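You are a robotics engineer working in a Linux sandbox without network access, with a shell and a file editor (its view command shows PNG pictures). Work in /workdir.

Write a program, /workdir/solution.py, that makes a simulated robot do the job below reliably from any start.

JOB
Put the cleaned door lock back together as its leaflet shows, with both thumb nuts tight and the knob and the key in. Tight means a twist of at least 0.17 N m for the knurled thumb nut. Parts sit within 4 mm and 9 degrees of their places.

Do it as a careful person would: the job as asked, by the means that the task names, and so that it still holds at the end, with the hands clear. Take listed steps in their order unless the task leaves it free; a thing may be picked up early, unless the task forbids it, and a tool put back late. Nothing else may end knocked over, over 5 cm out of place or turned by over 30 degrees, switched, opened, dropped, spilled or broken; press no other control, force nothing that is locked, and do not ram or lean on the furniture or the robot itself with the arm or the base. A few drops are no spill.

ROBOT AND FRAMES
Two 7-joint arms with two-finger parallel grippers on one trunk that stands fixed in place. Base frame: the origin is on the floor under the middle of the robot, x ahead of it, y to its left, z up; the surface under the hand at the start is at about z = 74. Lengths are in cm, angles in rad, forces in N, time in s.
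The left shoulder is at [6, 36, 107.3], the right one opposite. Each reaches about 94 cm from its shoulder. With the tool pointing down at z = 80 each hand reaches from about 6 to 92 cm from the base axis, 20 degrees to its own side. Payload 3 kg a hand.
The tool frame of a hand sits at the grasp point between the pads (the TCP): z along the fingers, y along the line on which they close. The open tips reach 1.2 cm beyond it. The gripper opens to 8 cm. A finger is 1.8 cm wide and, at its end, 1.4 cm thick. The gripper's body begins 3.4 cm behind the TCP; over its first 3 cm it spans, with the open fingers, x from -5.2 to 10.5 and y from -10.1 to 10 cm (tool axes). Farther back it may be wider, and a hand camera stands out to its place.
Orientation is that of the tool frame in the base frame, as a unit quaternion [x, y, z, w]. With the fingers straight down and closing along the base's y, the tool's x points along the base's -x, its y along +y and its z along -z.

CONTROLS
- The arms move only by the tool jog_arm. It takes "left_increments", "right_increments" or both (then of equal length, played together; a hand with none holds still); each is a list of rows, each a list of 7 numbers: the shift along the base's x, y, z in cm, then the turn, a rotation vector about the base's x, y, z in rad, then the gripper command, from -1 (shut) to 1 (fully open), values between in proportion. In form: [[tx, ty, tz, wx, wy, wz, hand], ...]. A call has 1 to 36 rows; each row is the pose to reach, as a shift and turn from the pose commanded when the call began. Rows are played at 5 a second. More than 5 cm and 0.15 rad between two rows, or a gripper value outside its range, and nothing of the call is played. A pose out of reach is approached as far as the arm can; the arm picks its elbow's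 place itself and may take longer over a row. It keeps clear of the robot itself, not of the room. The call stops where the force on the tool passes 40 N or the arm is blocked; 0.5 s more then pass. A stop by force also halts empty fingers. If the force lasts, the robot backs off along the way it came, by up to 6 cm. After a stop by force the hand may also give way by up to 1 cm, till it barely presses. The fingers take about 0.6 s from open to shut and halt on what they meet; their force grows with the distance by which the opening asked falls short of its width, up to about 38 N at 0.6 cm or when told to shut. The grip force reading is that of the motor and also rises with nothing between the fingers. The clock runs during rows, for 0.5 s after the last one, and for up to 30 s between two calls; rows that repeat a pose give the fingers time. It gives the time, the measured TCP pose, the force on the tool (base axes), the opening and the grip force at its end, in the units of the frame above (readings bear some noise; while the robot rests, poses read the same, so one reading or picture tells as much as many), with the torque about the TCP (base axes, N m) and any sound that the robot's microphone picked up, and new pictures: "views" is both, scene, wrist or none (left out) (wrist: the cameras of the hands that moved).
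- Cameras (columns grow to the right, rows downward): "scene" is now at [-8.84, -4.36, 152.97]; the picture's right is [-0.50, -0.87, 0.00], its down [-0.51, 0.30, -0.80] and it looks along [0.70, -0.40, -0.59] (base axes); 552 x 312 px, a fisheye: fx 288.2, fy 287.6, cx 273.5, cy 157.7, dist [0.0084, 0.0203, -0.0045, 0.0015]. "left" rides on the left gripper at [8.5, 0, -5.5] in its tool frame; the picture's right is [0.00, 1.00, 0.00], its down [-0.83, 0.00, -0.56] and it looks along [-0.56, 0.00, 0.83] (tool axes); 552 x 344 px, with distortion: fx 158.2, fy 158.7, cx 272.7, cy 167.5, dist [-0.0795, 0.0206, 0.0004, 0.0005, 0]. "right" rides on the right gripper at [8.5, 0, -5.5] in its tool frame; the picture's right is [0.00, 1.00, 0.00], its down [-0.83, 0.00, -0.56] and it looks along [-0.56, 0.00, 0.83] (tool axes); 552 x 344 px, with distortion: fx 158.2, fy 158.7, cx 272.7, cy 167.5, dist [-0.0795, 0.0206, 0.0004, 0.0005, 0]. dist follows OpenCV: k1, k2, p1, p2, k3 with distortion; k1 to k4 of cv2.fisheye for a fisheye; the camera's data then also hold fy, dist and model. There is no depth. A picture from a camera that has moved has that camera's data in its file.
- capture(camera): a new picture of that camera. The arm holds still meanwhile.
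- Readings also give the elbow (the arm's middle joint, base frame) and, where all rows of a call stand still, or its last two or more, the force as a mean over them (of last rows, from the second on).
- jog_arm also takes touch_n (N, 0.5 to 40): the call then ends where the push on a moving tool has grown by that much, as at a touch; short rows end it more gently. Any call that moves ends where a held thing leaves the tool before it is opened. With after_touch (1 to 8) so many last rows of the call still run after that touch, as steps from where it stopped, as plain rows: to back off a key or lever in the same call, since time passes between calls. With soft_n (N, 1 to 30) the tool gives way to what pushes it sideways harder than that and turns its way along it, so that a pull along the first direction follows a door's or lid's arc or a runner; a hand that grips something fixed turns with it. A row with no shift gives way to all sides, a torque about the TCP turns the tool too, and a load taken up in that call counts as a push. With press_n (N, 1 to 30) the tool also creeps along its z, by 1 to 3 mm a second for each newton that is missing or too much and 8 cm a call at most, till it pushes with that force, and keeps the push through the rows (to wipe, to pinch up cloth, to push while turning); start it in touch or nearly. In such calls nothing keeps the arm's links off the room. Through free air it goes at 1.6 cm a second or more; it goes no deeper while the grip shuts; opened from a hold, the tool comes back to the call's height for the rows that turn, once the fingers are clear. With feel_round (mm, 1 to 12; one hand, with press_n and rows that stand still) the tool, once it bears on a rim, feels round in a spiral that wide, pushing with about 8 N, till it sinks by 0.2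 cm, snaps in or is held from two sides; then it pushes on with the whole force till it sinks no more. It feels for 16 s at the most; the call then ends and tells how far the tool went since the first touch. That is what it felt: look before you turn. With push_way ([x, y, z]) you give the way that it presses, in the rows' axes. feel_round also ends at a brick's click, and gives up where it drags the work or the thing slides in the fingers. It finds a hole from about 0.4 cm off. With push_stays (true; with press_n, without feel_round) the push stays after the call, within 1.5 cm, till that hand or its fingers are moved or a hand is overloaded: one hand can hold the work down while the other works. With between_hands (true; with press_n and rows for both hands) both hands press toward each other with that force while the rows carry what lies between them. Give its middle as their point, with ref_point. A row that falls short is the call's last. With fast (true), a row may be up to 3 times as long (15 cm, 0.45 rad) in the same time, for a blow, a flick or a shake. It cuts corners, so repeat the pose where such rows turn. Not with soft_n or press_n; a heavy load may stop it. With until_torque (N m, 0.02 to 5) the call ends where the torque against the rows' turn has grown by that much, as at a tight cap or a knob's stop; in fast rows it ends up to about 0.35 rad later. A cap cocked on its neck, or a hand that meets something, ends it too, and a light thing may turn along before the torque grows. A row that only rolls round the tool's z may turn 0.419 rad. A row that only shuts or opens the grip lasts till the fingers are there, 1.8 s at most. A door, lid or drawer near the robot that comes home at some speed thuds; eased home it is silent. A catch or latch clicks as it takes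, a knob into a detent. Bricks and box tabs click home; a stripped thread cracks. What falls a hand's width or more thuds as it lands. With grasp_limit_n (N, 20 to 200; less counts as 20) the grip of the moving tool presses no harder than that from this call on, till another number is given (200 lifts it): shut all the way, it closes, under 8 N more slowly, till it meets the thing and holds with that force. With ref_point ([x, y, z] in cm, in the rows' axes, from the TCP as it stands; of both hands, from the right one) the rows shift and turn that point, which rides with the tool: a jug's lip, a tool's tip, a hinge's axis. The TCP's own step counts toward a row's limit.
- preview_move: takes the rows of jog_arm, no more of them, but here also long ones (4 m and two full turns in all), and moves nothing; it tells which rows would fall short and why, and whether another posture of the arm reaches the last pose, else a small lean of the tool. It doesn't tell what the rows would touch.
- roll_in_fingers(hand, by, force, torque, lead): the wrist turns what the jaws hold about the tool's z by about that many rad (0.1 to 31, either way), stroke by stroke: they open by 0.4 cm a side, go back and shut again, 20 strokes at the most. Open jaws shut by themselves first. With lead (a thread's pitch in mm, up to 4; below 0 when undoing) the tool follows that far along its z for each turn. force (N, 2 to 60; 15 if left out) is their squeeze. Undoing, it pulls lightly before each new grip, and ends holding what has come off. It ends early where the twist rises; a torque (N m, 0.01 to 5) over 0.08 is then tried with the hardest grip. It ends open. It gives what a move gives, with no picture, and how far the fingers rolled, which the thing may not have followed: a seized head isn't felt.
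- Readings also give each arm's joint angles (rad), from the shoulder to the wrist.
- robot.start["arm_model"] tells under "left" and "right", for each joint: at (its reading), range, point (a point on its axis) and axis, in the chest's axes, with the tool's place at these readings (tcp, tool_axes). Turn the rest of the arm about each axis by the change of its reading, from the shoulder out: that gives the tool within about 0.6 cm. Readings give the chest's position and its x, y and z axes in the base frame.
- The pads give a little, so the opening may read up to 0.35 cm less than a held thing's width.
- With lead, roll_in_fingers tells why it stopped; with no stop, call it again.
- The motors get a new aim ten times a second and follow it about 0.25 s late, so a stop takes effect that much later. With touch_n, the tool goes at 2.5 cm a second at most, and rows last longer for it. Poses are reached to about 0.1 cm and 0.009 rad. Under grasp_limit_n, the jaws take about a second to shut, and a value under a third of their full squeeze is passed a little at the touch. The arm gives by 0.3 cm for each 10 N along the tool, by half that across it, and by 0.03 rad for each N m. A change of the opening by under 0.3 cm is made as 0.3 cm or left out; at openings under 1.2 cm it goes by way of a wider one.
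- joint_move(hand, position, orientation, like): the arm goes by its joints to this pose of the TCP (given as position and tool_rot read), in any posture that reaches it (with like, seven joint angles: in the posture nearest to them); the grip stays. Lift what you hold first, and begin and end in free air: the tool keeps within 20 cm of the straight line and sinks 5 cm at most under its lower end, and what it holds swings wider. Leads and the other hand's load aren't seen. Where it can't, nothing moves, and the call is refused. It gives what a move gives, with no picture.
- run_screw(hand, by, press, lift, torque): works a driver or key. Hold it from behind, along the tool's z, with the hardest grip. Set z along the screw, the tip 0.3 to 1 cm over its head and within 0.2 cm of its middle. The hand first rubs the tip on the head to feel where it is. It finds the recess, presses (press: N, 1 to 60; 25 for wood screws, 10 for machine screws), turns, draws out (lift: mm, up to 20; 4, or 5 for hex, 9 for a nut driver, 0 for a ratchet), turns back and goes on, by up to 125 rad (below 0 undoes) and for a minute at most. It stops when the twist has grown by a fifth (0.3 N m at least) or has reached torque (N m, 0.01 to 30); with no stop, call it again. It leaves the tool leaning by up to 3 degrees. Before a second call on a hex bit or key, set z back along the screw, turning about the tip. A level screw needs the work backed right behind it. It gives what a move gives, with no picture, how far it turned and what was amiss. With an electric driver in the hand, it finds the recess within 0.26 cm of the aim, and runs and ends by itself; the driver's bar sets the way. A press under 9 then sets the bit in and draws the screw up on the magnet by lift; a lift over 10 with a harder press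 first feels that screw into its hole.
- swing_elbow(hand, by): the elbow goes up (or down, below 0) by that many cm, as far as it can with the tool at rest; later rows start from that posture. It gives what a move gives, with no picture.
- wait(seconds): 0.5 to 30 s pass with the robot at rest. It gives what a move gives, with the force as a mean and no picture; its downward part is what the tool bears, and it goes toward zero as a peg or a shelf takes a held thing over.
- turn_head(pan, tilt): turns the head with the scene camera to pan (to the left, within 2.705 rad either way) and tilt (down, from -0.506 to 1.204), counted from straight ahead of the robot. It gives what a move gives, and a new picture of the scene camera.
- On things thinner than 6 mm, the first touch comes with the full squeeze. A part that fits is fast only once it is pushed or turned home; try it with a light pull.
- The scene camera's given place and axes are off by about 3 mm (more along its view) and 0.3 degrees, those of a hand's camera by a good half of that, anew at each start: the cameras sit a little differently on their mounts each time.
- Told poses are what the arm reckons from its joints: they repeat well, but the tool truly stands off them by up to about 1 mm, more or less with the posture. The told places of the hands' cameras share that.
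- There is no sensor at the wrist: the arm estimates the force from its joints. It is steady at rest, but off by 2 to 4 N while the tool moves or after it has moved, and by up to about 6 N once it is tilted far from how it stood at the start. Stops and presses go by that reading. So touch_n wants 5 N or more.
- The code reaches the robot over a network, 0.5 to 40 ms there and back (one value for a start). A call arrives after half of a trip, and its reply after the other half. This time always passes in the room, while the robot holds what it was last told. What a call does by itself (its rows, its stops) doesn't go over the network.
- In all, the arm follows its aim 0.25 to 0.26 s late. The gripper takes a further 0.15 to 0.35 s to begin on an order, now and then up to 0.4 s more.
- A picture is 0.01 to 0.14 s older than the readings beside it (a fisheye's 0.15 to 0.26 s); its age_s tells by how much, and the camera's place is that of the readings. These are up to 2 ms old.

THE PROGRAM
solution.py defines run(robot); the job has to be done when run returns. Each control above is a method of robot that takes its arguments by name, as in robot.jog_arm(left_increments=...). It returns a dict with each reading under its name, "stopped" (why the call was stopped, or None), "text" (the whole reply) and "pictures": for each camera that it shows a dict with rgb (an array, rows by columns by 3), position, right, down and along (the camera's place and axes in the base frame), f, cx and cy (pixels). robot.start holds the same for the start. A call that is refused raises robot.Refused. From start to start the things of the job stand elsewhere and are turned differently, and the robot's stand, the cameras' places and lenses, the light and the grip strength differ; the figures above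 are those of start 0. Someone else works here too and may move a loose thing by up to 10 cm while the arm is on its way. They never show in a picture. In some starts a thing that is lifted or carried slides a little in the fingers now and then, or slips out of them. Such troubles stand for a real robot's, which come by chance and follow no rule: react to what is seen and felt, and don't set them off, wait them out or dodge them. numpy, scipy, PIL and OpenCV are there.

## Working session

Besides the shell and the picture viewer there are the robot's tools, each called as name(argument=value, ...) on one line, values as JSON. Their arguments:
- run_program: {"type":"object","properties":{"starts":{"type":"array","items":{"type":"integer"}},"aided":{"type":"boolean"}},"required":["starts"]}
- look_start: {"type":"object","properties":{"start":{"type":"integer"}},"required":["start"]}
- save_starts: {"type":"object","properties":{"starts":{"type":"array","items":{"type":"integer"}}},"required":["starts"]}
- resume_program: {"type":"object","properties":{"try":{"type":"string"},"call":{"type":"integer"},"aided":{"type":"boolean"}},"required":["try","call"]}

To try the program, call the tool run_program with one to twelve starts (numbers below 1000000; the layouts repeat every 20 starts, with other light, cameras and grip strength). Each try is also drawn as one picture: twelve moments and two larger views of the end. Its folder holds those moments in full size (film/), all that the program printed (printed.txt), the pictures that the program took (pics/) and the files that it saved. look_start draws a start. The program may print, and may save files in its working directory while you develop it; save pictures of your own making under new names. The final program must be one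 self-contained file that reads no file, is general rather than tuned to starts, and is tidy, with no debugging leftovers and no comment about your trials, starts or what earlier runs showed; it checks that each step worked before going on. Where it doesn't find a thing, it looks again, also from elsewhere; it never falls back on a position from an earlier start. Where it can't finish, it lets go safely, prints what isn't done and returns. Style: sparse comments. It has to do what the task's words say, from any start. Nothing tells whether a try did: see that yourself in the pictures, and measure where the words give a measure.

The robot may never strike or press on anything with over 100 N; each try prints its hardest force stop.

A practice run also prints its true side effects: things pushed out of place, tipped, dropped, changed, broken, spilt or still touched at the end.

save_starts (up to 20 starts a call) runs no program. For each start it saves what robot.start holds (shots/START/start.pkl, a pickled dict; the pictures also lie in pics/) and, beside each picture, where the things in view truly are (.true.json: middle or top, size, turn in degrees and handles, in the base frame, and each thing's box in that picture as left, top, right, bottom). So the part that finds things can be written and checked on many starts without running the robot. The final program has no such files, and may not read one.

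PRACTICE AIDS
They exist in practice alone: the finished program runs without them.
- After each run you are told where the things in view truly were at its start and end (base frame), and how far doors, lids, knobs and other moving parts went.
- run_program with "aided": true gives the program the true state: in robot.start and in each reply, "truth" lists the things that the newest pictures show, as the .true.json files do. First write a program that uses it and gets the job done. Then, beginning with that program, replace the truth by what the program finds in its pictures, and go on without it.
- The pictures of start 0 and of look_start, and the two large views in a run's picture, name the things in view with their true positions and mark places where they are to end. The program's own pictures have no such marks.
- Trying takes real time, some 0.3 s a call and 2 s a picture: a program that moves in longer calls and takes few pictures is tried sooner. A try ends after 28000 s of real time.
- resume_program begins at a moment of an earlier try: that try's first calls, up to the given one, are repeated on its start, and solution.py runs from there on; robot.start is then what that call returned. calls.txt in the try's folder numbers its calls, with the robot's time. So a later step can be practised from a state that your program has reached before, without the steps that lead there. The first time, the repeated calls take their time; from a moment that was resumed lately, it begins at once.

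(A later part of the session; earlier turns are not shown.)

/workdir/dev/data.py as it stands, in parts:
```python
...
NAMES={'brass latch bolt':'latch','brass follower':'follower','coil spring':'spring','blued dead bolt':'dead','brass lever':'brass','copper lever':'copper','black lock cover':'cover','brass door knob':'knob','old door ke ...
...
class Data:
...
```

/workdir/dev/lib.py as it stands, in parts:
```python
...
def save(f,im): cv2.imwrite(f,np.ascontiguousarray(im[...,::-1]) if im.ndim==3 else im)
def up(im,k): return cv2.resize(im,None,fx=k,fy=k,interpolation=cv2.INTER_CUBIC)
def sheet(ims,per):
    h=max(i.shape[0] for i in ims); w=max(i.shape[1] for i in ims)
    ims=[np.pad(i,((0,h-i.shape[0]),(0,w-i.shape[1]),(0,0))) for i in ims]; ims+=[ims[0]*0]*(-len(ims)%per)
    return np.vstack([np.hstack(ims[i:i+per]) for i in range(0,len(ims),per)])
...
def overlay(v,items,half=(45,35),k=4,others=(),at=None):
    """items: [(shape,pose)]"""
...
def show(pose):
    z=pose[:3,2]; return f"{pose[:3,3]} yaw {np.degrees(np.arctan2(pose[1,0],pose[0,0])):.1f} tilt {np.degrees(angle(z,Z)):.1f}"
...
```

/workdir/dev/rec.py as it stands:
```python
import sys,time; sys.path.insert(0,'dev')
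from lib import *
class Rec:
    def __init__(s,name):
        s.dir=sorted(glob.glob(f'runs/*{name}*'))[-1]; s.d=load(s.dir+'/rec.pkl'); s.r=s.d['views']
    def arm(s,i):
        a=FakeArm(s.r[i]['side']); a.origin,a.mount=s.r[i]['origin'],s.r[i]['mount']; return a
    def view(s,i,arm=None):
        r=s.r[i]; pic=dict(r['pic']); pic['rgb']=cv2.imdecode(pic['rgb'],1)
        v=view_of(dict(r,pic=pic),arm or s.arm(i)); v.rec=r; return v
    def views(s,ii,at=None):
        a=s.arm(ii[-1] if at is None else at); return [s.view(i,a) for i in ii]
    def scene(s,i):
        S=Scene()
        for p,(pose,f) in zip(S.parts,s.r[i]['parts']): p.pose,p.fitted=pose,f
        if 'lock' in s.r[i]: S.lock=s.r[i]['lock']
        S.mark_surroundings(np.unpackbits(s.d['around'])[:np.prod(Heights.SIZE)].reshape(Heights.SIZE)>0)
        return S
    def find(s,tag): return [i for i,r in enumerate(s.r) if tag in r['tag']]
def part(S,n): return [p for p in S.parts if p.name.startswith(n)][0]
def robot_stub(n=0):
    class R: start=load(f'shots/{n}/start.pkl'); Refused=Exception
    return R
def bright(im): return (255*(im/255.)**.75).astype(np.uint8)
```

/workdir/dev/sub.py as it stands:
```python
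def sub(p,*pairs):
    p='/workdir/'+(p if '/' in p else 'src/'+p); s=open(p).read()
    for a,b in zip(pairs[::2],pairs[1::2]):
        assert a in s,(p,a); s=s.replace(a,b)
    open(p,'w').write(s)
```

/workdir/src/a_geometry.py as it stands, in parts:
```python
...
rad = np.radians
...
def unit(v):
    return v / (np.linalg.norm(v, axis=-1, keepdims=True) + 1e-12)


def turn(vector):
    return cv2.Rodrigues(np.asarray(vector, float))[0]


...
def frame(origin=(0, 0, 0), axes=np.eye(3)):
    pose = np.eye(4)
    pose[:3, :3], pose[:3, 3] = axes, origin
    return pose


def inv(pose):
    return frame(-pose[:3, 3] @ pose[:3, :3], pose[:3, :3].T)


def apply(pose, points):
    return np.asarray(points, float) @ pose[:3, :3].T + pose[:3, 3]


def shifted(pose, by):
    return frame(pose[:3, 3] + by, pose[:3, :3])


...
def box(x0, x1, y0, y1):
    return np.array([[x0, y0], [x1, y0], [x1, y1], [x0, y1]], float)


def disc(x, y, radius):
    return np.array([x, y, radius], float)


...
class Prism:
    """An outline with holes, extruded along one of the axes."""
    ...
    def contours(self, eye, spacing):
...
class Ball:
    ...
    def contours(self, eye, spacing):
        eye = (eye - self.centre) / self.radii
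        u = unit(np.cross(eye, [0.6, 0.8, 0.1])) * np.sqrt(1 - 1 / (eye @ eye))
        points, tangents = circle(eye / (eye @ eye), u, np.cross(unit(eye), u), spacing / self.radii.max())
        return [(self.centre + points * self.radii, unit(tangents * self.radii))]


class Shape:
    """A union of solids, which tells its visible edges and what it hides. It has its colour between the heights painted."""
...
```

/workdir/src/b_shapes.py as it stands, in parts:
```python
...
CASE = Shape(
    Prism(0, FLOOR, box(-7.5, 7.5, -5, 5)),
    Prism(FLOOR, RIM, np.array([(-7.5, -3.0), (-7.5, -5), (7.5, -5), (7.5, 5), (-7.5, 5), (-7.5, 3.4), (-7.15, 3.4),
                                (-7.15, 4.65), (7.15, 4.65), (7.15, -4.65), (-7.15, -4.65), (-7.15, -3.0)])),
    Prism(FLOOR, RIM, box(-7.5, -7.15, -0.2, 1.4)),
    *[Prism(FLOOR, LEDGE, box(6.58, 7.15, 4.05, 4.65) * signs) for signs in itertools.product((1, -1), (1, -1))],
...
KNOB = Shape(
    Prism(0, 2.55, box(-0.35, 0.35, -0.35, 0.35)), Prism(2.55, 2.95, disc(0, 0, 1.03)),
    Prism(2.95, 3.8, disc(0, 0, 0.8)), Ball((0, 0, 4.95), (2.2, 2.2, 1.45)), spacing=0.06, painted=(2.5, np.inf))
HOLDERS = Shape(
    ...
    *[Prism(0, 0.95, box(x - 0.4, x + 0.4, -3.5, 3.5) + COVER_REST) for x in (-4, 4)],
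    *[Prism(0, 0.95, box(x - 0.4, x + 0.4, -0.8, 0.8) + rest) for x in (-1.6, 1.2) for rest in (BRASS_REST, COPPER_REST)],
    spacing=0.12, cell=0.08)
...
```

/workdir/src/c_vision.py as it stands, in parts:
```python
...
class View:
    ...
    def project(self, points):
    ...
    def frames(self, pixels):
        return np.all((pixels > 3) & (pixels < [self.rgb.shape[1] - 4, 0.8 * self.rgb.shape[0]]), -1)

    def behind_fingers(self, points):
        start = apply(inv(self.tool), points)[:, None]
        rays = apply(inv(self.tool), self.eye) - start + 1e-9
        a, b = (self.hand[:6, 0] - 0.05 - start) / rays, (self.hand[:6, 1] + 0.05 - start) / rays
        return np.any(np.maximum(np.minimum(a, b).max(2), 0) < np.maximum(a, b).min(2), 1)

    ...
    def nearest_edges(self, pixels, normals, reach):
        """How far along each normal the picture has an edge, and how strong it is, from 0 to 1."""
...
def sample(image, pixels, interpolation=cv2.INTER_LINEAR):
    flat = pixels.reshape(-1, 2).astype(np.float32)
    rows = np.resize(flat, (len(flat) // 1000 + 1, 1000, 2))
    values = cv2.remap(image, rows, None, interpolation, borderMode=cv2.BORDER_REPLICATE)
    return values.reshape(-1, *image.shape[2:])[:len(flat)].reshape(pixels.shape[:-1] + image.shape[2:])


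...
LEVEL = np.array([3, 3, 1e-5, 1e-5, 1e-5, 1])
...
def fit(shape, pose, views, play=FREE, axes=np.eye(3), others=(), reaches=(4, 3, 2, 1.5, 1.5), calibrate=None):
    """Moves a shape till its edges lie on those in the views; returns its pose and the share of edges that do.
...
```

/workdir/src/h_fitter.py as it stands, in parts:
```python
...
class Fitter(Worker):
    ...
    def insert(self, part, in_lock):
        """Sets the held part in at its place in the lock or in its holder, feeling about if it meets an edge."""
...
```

View /workdir/tmp/a.png

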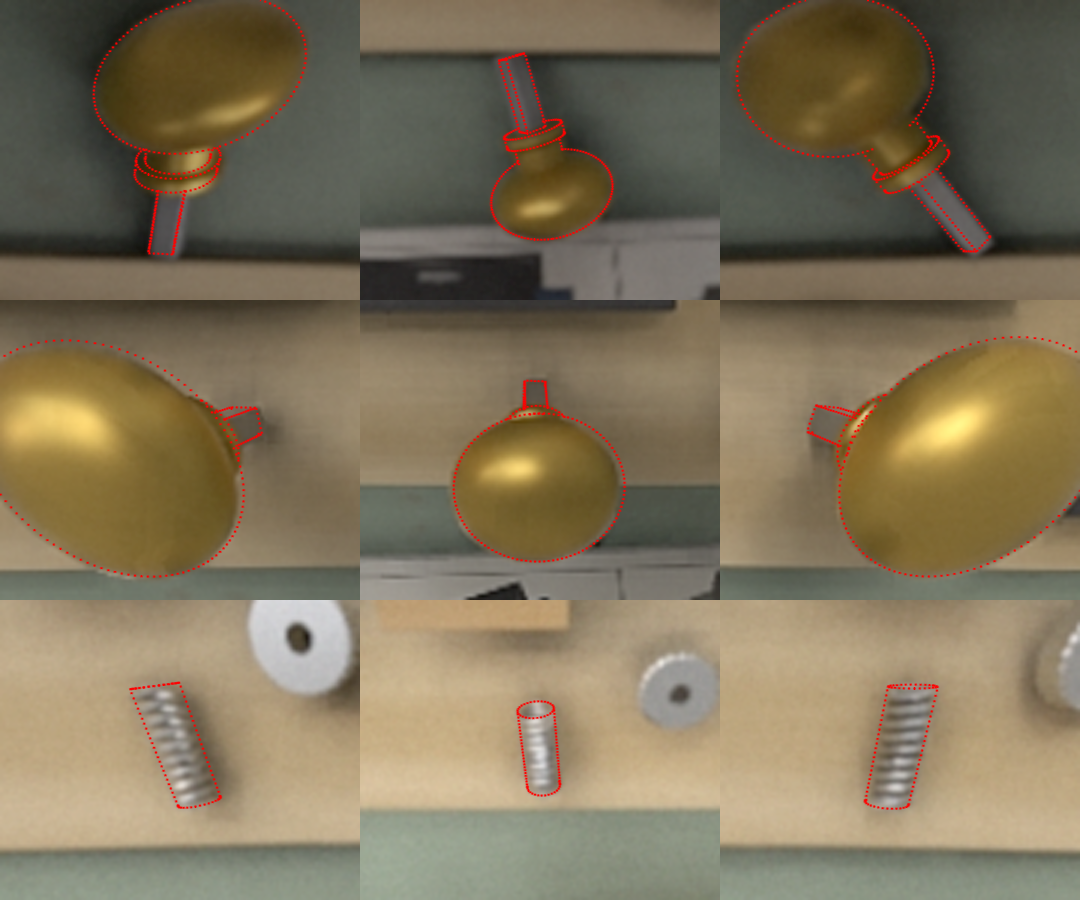

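```bash
cd /workdir && cat > dev/m_knob.py <<'E'
from data import *
from scipy.optimize import minimize
sets=[]
for n in (20,22,23,25,29,33):
    D=Data(n)
    for k,(t,views) in D.close.items():
        if NAMES[t['name']]=='knob':
            c=apply(inv(D.true),t['centre']); P=frame([c[0],c[1],0],turn(Z*rad(t['yaw']+90))); P,s=fit(KNOB,P,views,LEVEL); sets.append((P,views)); print(n,t['size'],c,t['yaw'],show(P),s)
def resid(q):
    B=Shape(Ball((0,0,q[0]),(q[1],q[1],q[2])),Prism(2.55,2.95,disc(0,0,1.03)),spacing=.06); out=[]
    return B
q=np.array([4.95,2.2,1.45])
for it in range(4):
    rows=[];errs=[]
    for i,(P,views) in enumerate(sets):
        for v in views:
            eye=apply(inv(P),v.eye); b=Ball((0,0,q[0]),(q[1],q[1],q[2])); pts,tan=b.contours(eye,.06)[0]; W=apply(P,pts); px=v.project(W); al=v.project(apply(P,pts+.01*tan))-px; nr=unit(al)[:,::-1]*[-1,1]
            ok=v.frames(px)&~v.behind_fingers(W); off,st=v.nearest_edges(px,nr,4 if it<2 else 2); u=(pts-b.centre)/b.radii
            J=np.zeros((len(pts),3+2*len(sets)))
            for j,d in enumerate([np.tile(Z,(len(u),1)),u*[1,1,0],u*[0,0,1]]): J[:,j]=np.sum((v.project(apply(P,pts+.01*d))-px)*nr,1)/.01
            for j in (0,1): J[:,3+2*i+j]=np.sum((v.project(W+.01*np.eye(3)[j])-px)*nr,1)/.01
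            w=(st*ok/(1+off**2))[:,None]; rows.append(J*w); errs.append(off*w[:,0])
    s=np.linalg.lstsq(np.vstack(rows),np.concatenate(errs),rcond=None)[0]; q+=s[:3]; sets=[(shifted(P,np.r_[s[3+2*i:5+2*i],0]),v) for i,(P,v) in enumerate(sets)]; print(q,s[3:])
E
python dev/m_knob.py; cat > /tmp/v.py <<'E'
import sys; sys.path.insert(0,'dev')
from rec import *
R=Rec('012'); ims=[]
for i in (62,63,64):
    v=R.view(i)
    g=np.stack(np.meshgrid(np.arange(11,19,.025),np.arange(-3,-15,-.025),[.95]),-1)[:,:,0]; im=bright(sample(v.rgb,v.project(g),cv2.INTER_CUBIC)).copy(); im[::40,::4]=255; im[::4,::40]=255; ims.append(im)
save('tmp/a.png',sheet(ims,3))
E
python /tmp/v.py
```

```text
20 [4.4, 4.4, 6.4] [19.1  9.6  3.2] -141.0 [19.066  9.606  0.   ] yaw -48.5 tilt 0.0 0.40140150244459416
22 [4.4, 4.4, 6.4] [-3.8  8.8  3.2] 180.0 [-3.795  8.8    0.   ] yaw -84.8 tilt 0.0 0.34349389267861935
23 [4.4, 4.4, 6.4] [ 3.7 12.3  3.2] 53.0 [ 3.707 12.305  0.   ] yaw 145.4 tilt 0.0 0.4014307219583598
25 [4.4, 4.4, 6.4] [ 8.7 10.7  3.2] -177.0 [ 8.712 10.697  0.   ] yaw -82.8 tilt 0.0 0.3405778901895147
29 [4.4, 4.4, 6.4] [18.1  9.3  3.2] 51.0 [18.135  9.256  0.   ] yaw 139.8 tilt 0.0 0.4183941090891386
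33 [4.4, 4.4, 6.4] [11.5 12.4  3.2] -169.0 [11.516 12.416  0.   ] yaw -73.1 tilt 0.0 0.4191159673838793
[4.975 2.169 1.53 ] [-0.009 -0.021 -0.002 -0.014 -0.01  -0.019  0.001 -0.022 -0.01  -0.022 -0.011 -0.022]
[5.005 2.15  1.561] [-0.009 -0.013 -0.005 -0.005 -0.01  -0.015  0.004 -0.014 -0.012 -0.014 -0.01  -0.02 ]
[5.035 2.141 1.542] [-0.009 -0.004 -0.003 -0.003 -0.006 -0.01  -0.    -0.009 -0.014 -0.007 -0.008 -0.012]
[5.071 2.138 1.5  ] [-0.005  0.001 -0.007 -0.004 -0.004 -0.002 -0.003 -0.005 -0.008 -0.002 -0.005 -0.008]
```

View /workdir/tmp/a.png

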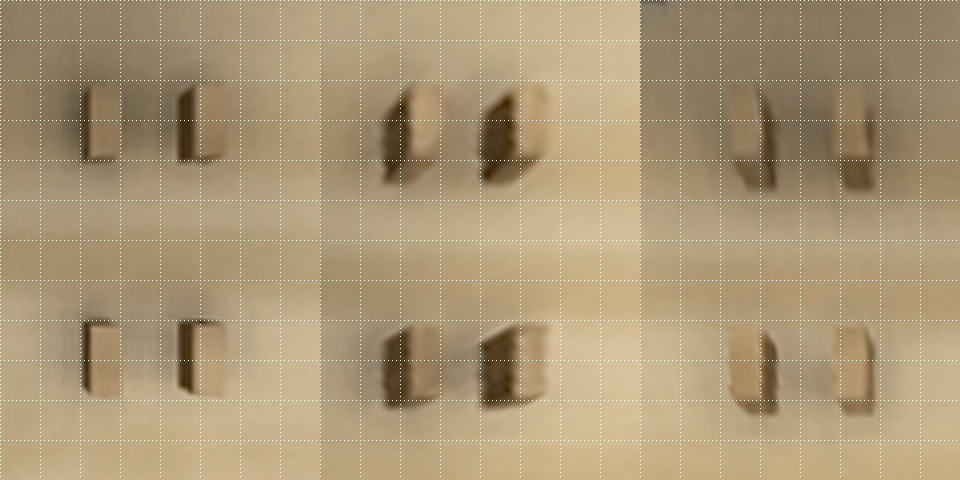

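```bash
cd /workdir && python - <<'E'
import sys; sys.path.insert(0,'dev')
from sub import sub
sub('src/b_shapes.py','Ball((0, 0, 4.95), (2.2, 2.2, 1.45))','Ball((0, 0, 5.0), (2.17, 2.17, 1.47))',
'box(x - 0.4, x + 0.4, -0.8, 0.8) + rest) for x in (-1.6, 1.2)','box(x - 0.38, x + 0.38, -0.9, 0.9) + rest) for x in (-1.35, 1.3)')
from rec import *
R=Rec('012'); ims=[]
for i in (35,36):
    v=R.view(i); ims.append(bright(up(v.rgb[110:290,150:400],2.5)))
for i in (68,69):
    v=R.view(i); S=R.scene(i); ims.append(overlay(v,[(CASE,S.lock)],(125,90),2.5 if 0 else 2)) 
    ims[-1]=bright(up(cv2.getRectSubPix(v.rgb,(250,180),tuple(map(float,v.project(np.array([0,0,1.]))))),2.5))
save('tmp/a.png',sheet(ims,2))
E
grep -n -i -A3 "cover\|nut" runs/011_start22/log.txt | cut -c1-230 | sed -n 1,200p | grep -i "pick\|hold\|insert\|verify\|roll\|screw" | tail -22
```

```text
45-[212 347s] pick moved [-0.01 -0.01  0.  ] [-0.  -0.  -0.1] w 2.70/2.78 F 21.4 hold-plan [0.05 0.   0.  ] [ 0.  -0.2  0.4] 
46-[215 352s] check_hold v74 sup 0.65 lock [-0.02  0.07  0.  ] [0.  0.  0.6] slid [ 0.07 -0.06 -0.01] [ 0.1 -0.3  0.2] off [ 0.07 -0.21  2.54] [-0.3 -0.3 -0.7] true-est [0.05 0.1  0.07] yaw 0 tilt 0 
47-[220 355s] check_hold v75 sup 0.60 lock [0.01 0.01 0.  ] [ 0.   0.  -0.1] slid [-0.   -0.   -0.01] [ 0.1 -0.2 -0. ] off [0.01 0.01 1.26] [ 0.3 -0.6 -0. ] true-est [0.1  0.07 0.05] yaw 0 tilt 0 
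54-[244 388s] pick moved [ 0.01  0.06 -0.  ] [-0.  0.  0.] w 2.32/2.38 F 22.5 hold-plan [ 0.06 -0.   -0.05] [ 0.3 -0.1  0.3] 
55-[247 392s] check_hold v83 sup 0.37 lock [0.12 0.05 0.  ] [-0.   0.   0.4] slid [-0.06 -0.09 -0.  ] [-0.  -0.2 -0. ] off [ 0.05 -0.1   2.15] [ 0.1 -0.3 -0.1] true-est [0.05 0.07 0.13] yaw -118 tilt 1 
56-[252 396s] check_hold v84 sup 0.57 lock [-0.02  0.01  0.  ] [-0.  0.  0.] slid [-0.04  0.   -0.  ] [-0.  -0.7 -0. ] off [ 0.02 -0.07  1.03] [-0.  -1.1  0.4] true-est [0.01 0.13 0.05] yaw -117 tilt 2 
65-[278 553s] pick moved [ 0.02  0.02 -0.  ] [ 0.  0. -0.] w 2.32/2.38 F 22.3 hold-plan [0.03 0.   0.02] [0.2 0.1 0.2] 
66-[281 556s] check_hold v92 sup 0.58 lock [ 0.01 -0.04 -0.  ] [-0.  -0.  -0.8] slid [-0.04 -0.05 -0.  ] [-0.  -0.6 -0. ] off [0.07 0.04 2.17] [ 0.3 -0.8  0.9] true-est [0.02 0.09 0.11] yaw 1 tilt 1 
67-[286 560s] check_hold v93 sup 0.55 lock [ 0.03 -0.03 -0.  ] [-0.  -0.  -0.6] slid [-0.05 -0.02 -0.  ] [-0.  -0.5 -0. ] off [-0.05  0.1   1.01] [ 0.  -0.2  0.7] true-est [0.02 0.1  0.07] yaw 1 tilt 2 
```

View /workdir/tmp/a.png

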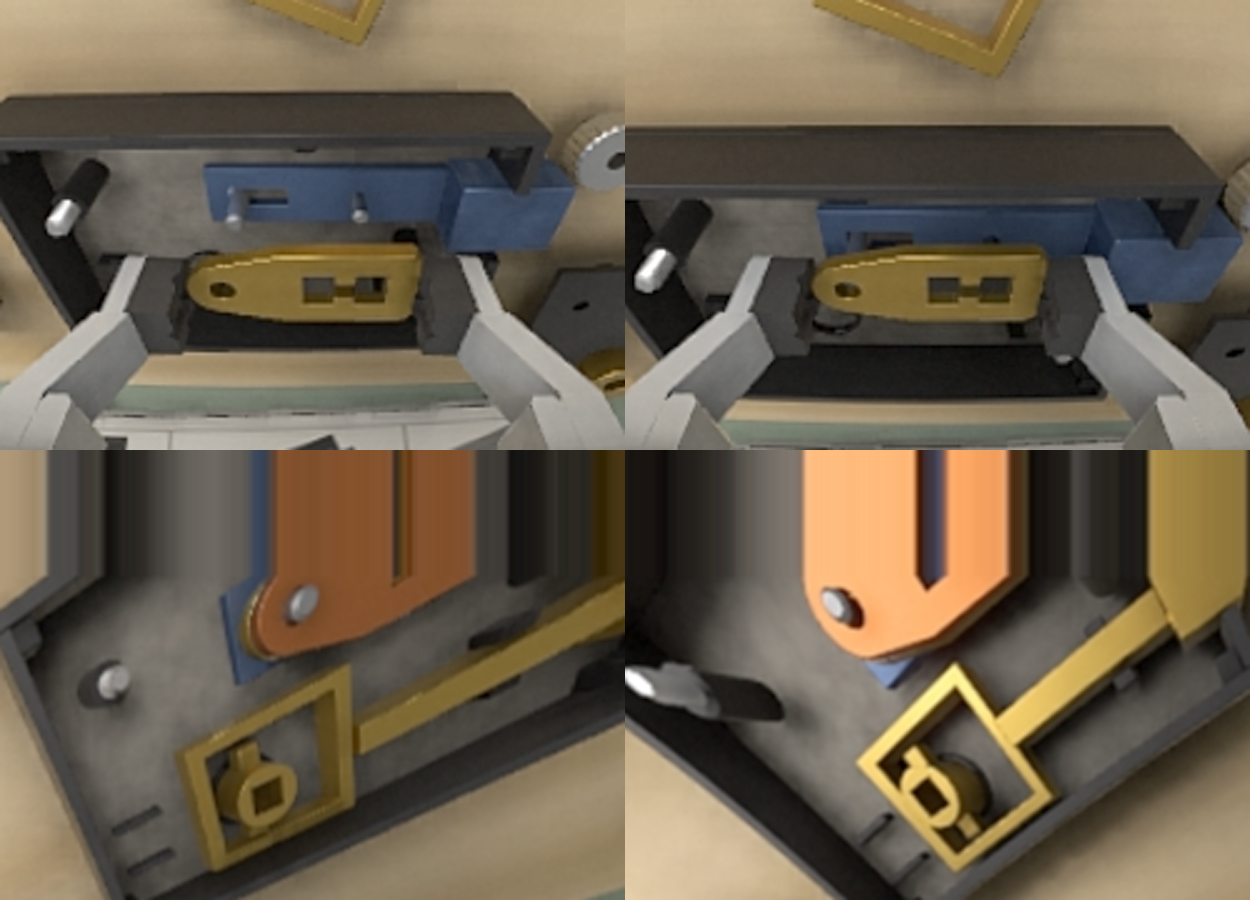

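```bash
cd /workdir && sed -n 48,80p runs/011_start22/log.txt | grep -v check_hold | cut -c1-420
```

```text
[226 362s]    ! jog_arm stopped in row 10 (right hand): TOUCH
[226 362s] lower short 0.44 F [ 2.2  0.4 -2.6] 
[233 369s] verify v77 sup 0.6626345292071742 off [-0.02  0.08  0.56] [-0.   0.2  0.3] true-est [ 0.13  0.08 -0.25] yaw 1 tilt 3 
[239 378s] inspect v79 first nut merit 1.09 [21.55 10.71 -0.06] yaw 12.6 tilt 0.0 true-est [0.   0.16 0.02] yaw -60 tilt 0 
[239 378s] plan first nut tool [21.55 10.71  1.41] yaw -122.4 tilt 180.0 open 4.2 
[244 388s] pick moved [ 0.01  0.06 -0.  ] [-0.  0.  0.] w 2.32/2.38 F 22.5 hold-plan [ 0.06 -0.   -0.05] [ 0.3 -0.1  0.3] 
[258 402s]    ! jog_arm stopped in row 5 (right hand): TOUCH
[258 402s] lower short 0.62 F [ 1.5 -0.2  0.2] 
[259 461s]    ! roll_in_fingers fingers rolled: 15.882 strokes: 6
[260 528s]    ! roll_in_fingers fingers rolled: 14.416 strokes: 7 stopped: the twist at the wrist rose to the torque asked for
[267 535s] verify v86 sup 0.6676932905219074 off [0.53 0.27 0.13] [ 2.6 -1.9 -2.1] true-est [0.01 0.13 0.05] yaw -60 tilt 0 
[273 542s] inspect v88 second nut merit 1.04 [-10.86  -3.3   -0.05] yaw -9.1 tilt 2.2 true-est [0.02 0.15 0.01] yaw 7 tilt 0 
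[273 542s] plan second nut tool [-10.88  -3.25   1.42] yaw -174.1 tilt 177.8 open 4.2 
[278 553s] pick moved [ 0.02  0.02 -0.  ] [ 0.  0. -0.] w 2.32/2.38 F 22.3 hold-plan [0.03 0.   0.02] [0.2 0.1 0.2] 
[292 565s]    ! jog_arm stopped in row 4 (right hand): TOUCH
[292 565s] lower short 0.66 F [1.5 0.4 0.1] 
[293 625s]    ! roll_in_fingers fingers rolled: 16.057 strokes: 6
[294 652s]    ! roll_in_fingers fingers rolled: 3.142 strokes: 2 stopped: the grip shut on nothing
[295 654s]    ! roll_in_fingers fingers rolled: 0.0 strokes: 0 stopped: the jaws are shut, and hold nothing
[302 662s] verify v95 sup 0.24280146884215356 off [0.36 0.1  1.11] [-2.4 -0.5  3.3] true-est [ 0.31  1.09 -0.93] yaw -39 tilt 1 
[308 669s] inspect v97 key merit 0.70 [22.34  3.7   0.01] yaw 1.0 tilt 0.0 true-est [-0.    0.12  0.  ] yaw 0 tilt 0 
[308 669s] plan key tool [22.34  3.7   5.96] yaw 1.0 tilt 180.0 open 2.2 
[313 678s] pick moved [-0.01 -0.01  0.  ] [0.  0.  0.1] w 0.49/0.44 F 22.0 hold-plan [0.08 0.   0.03] [-0.2 -0.1 -0.2] 
```

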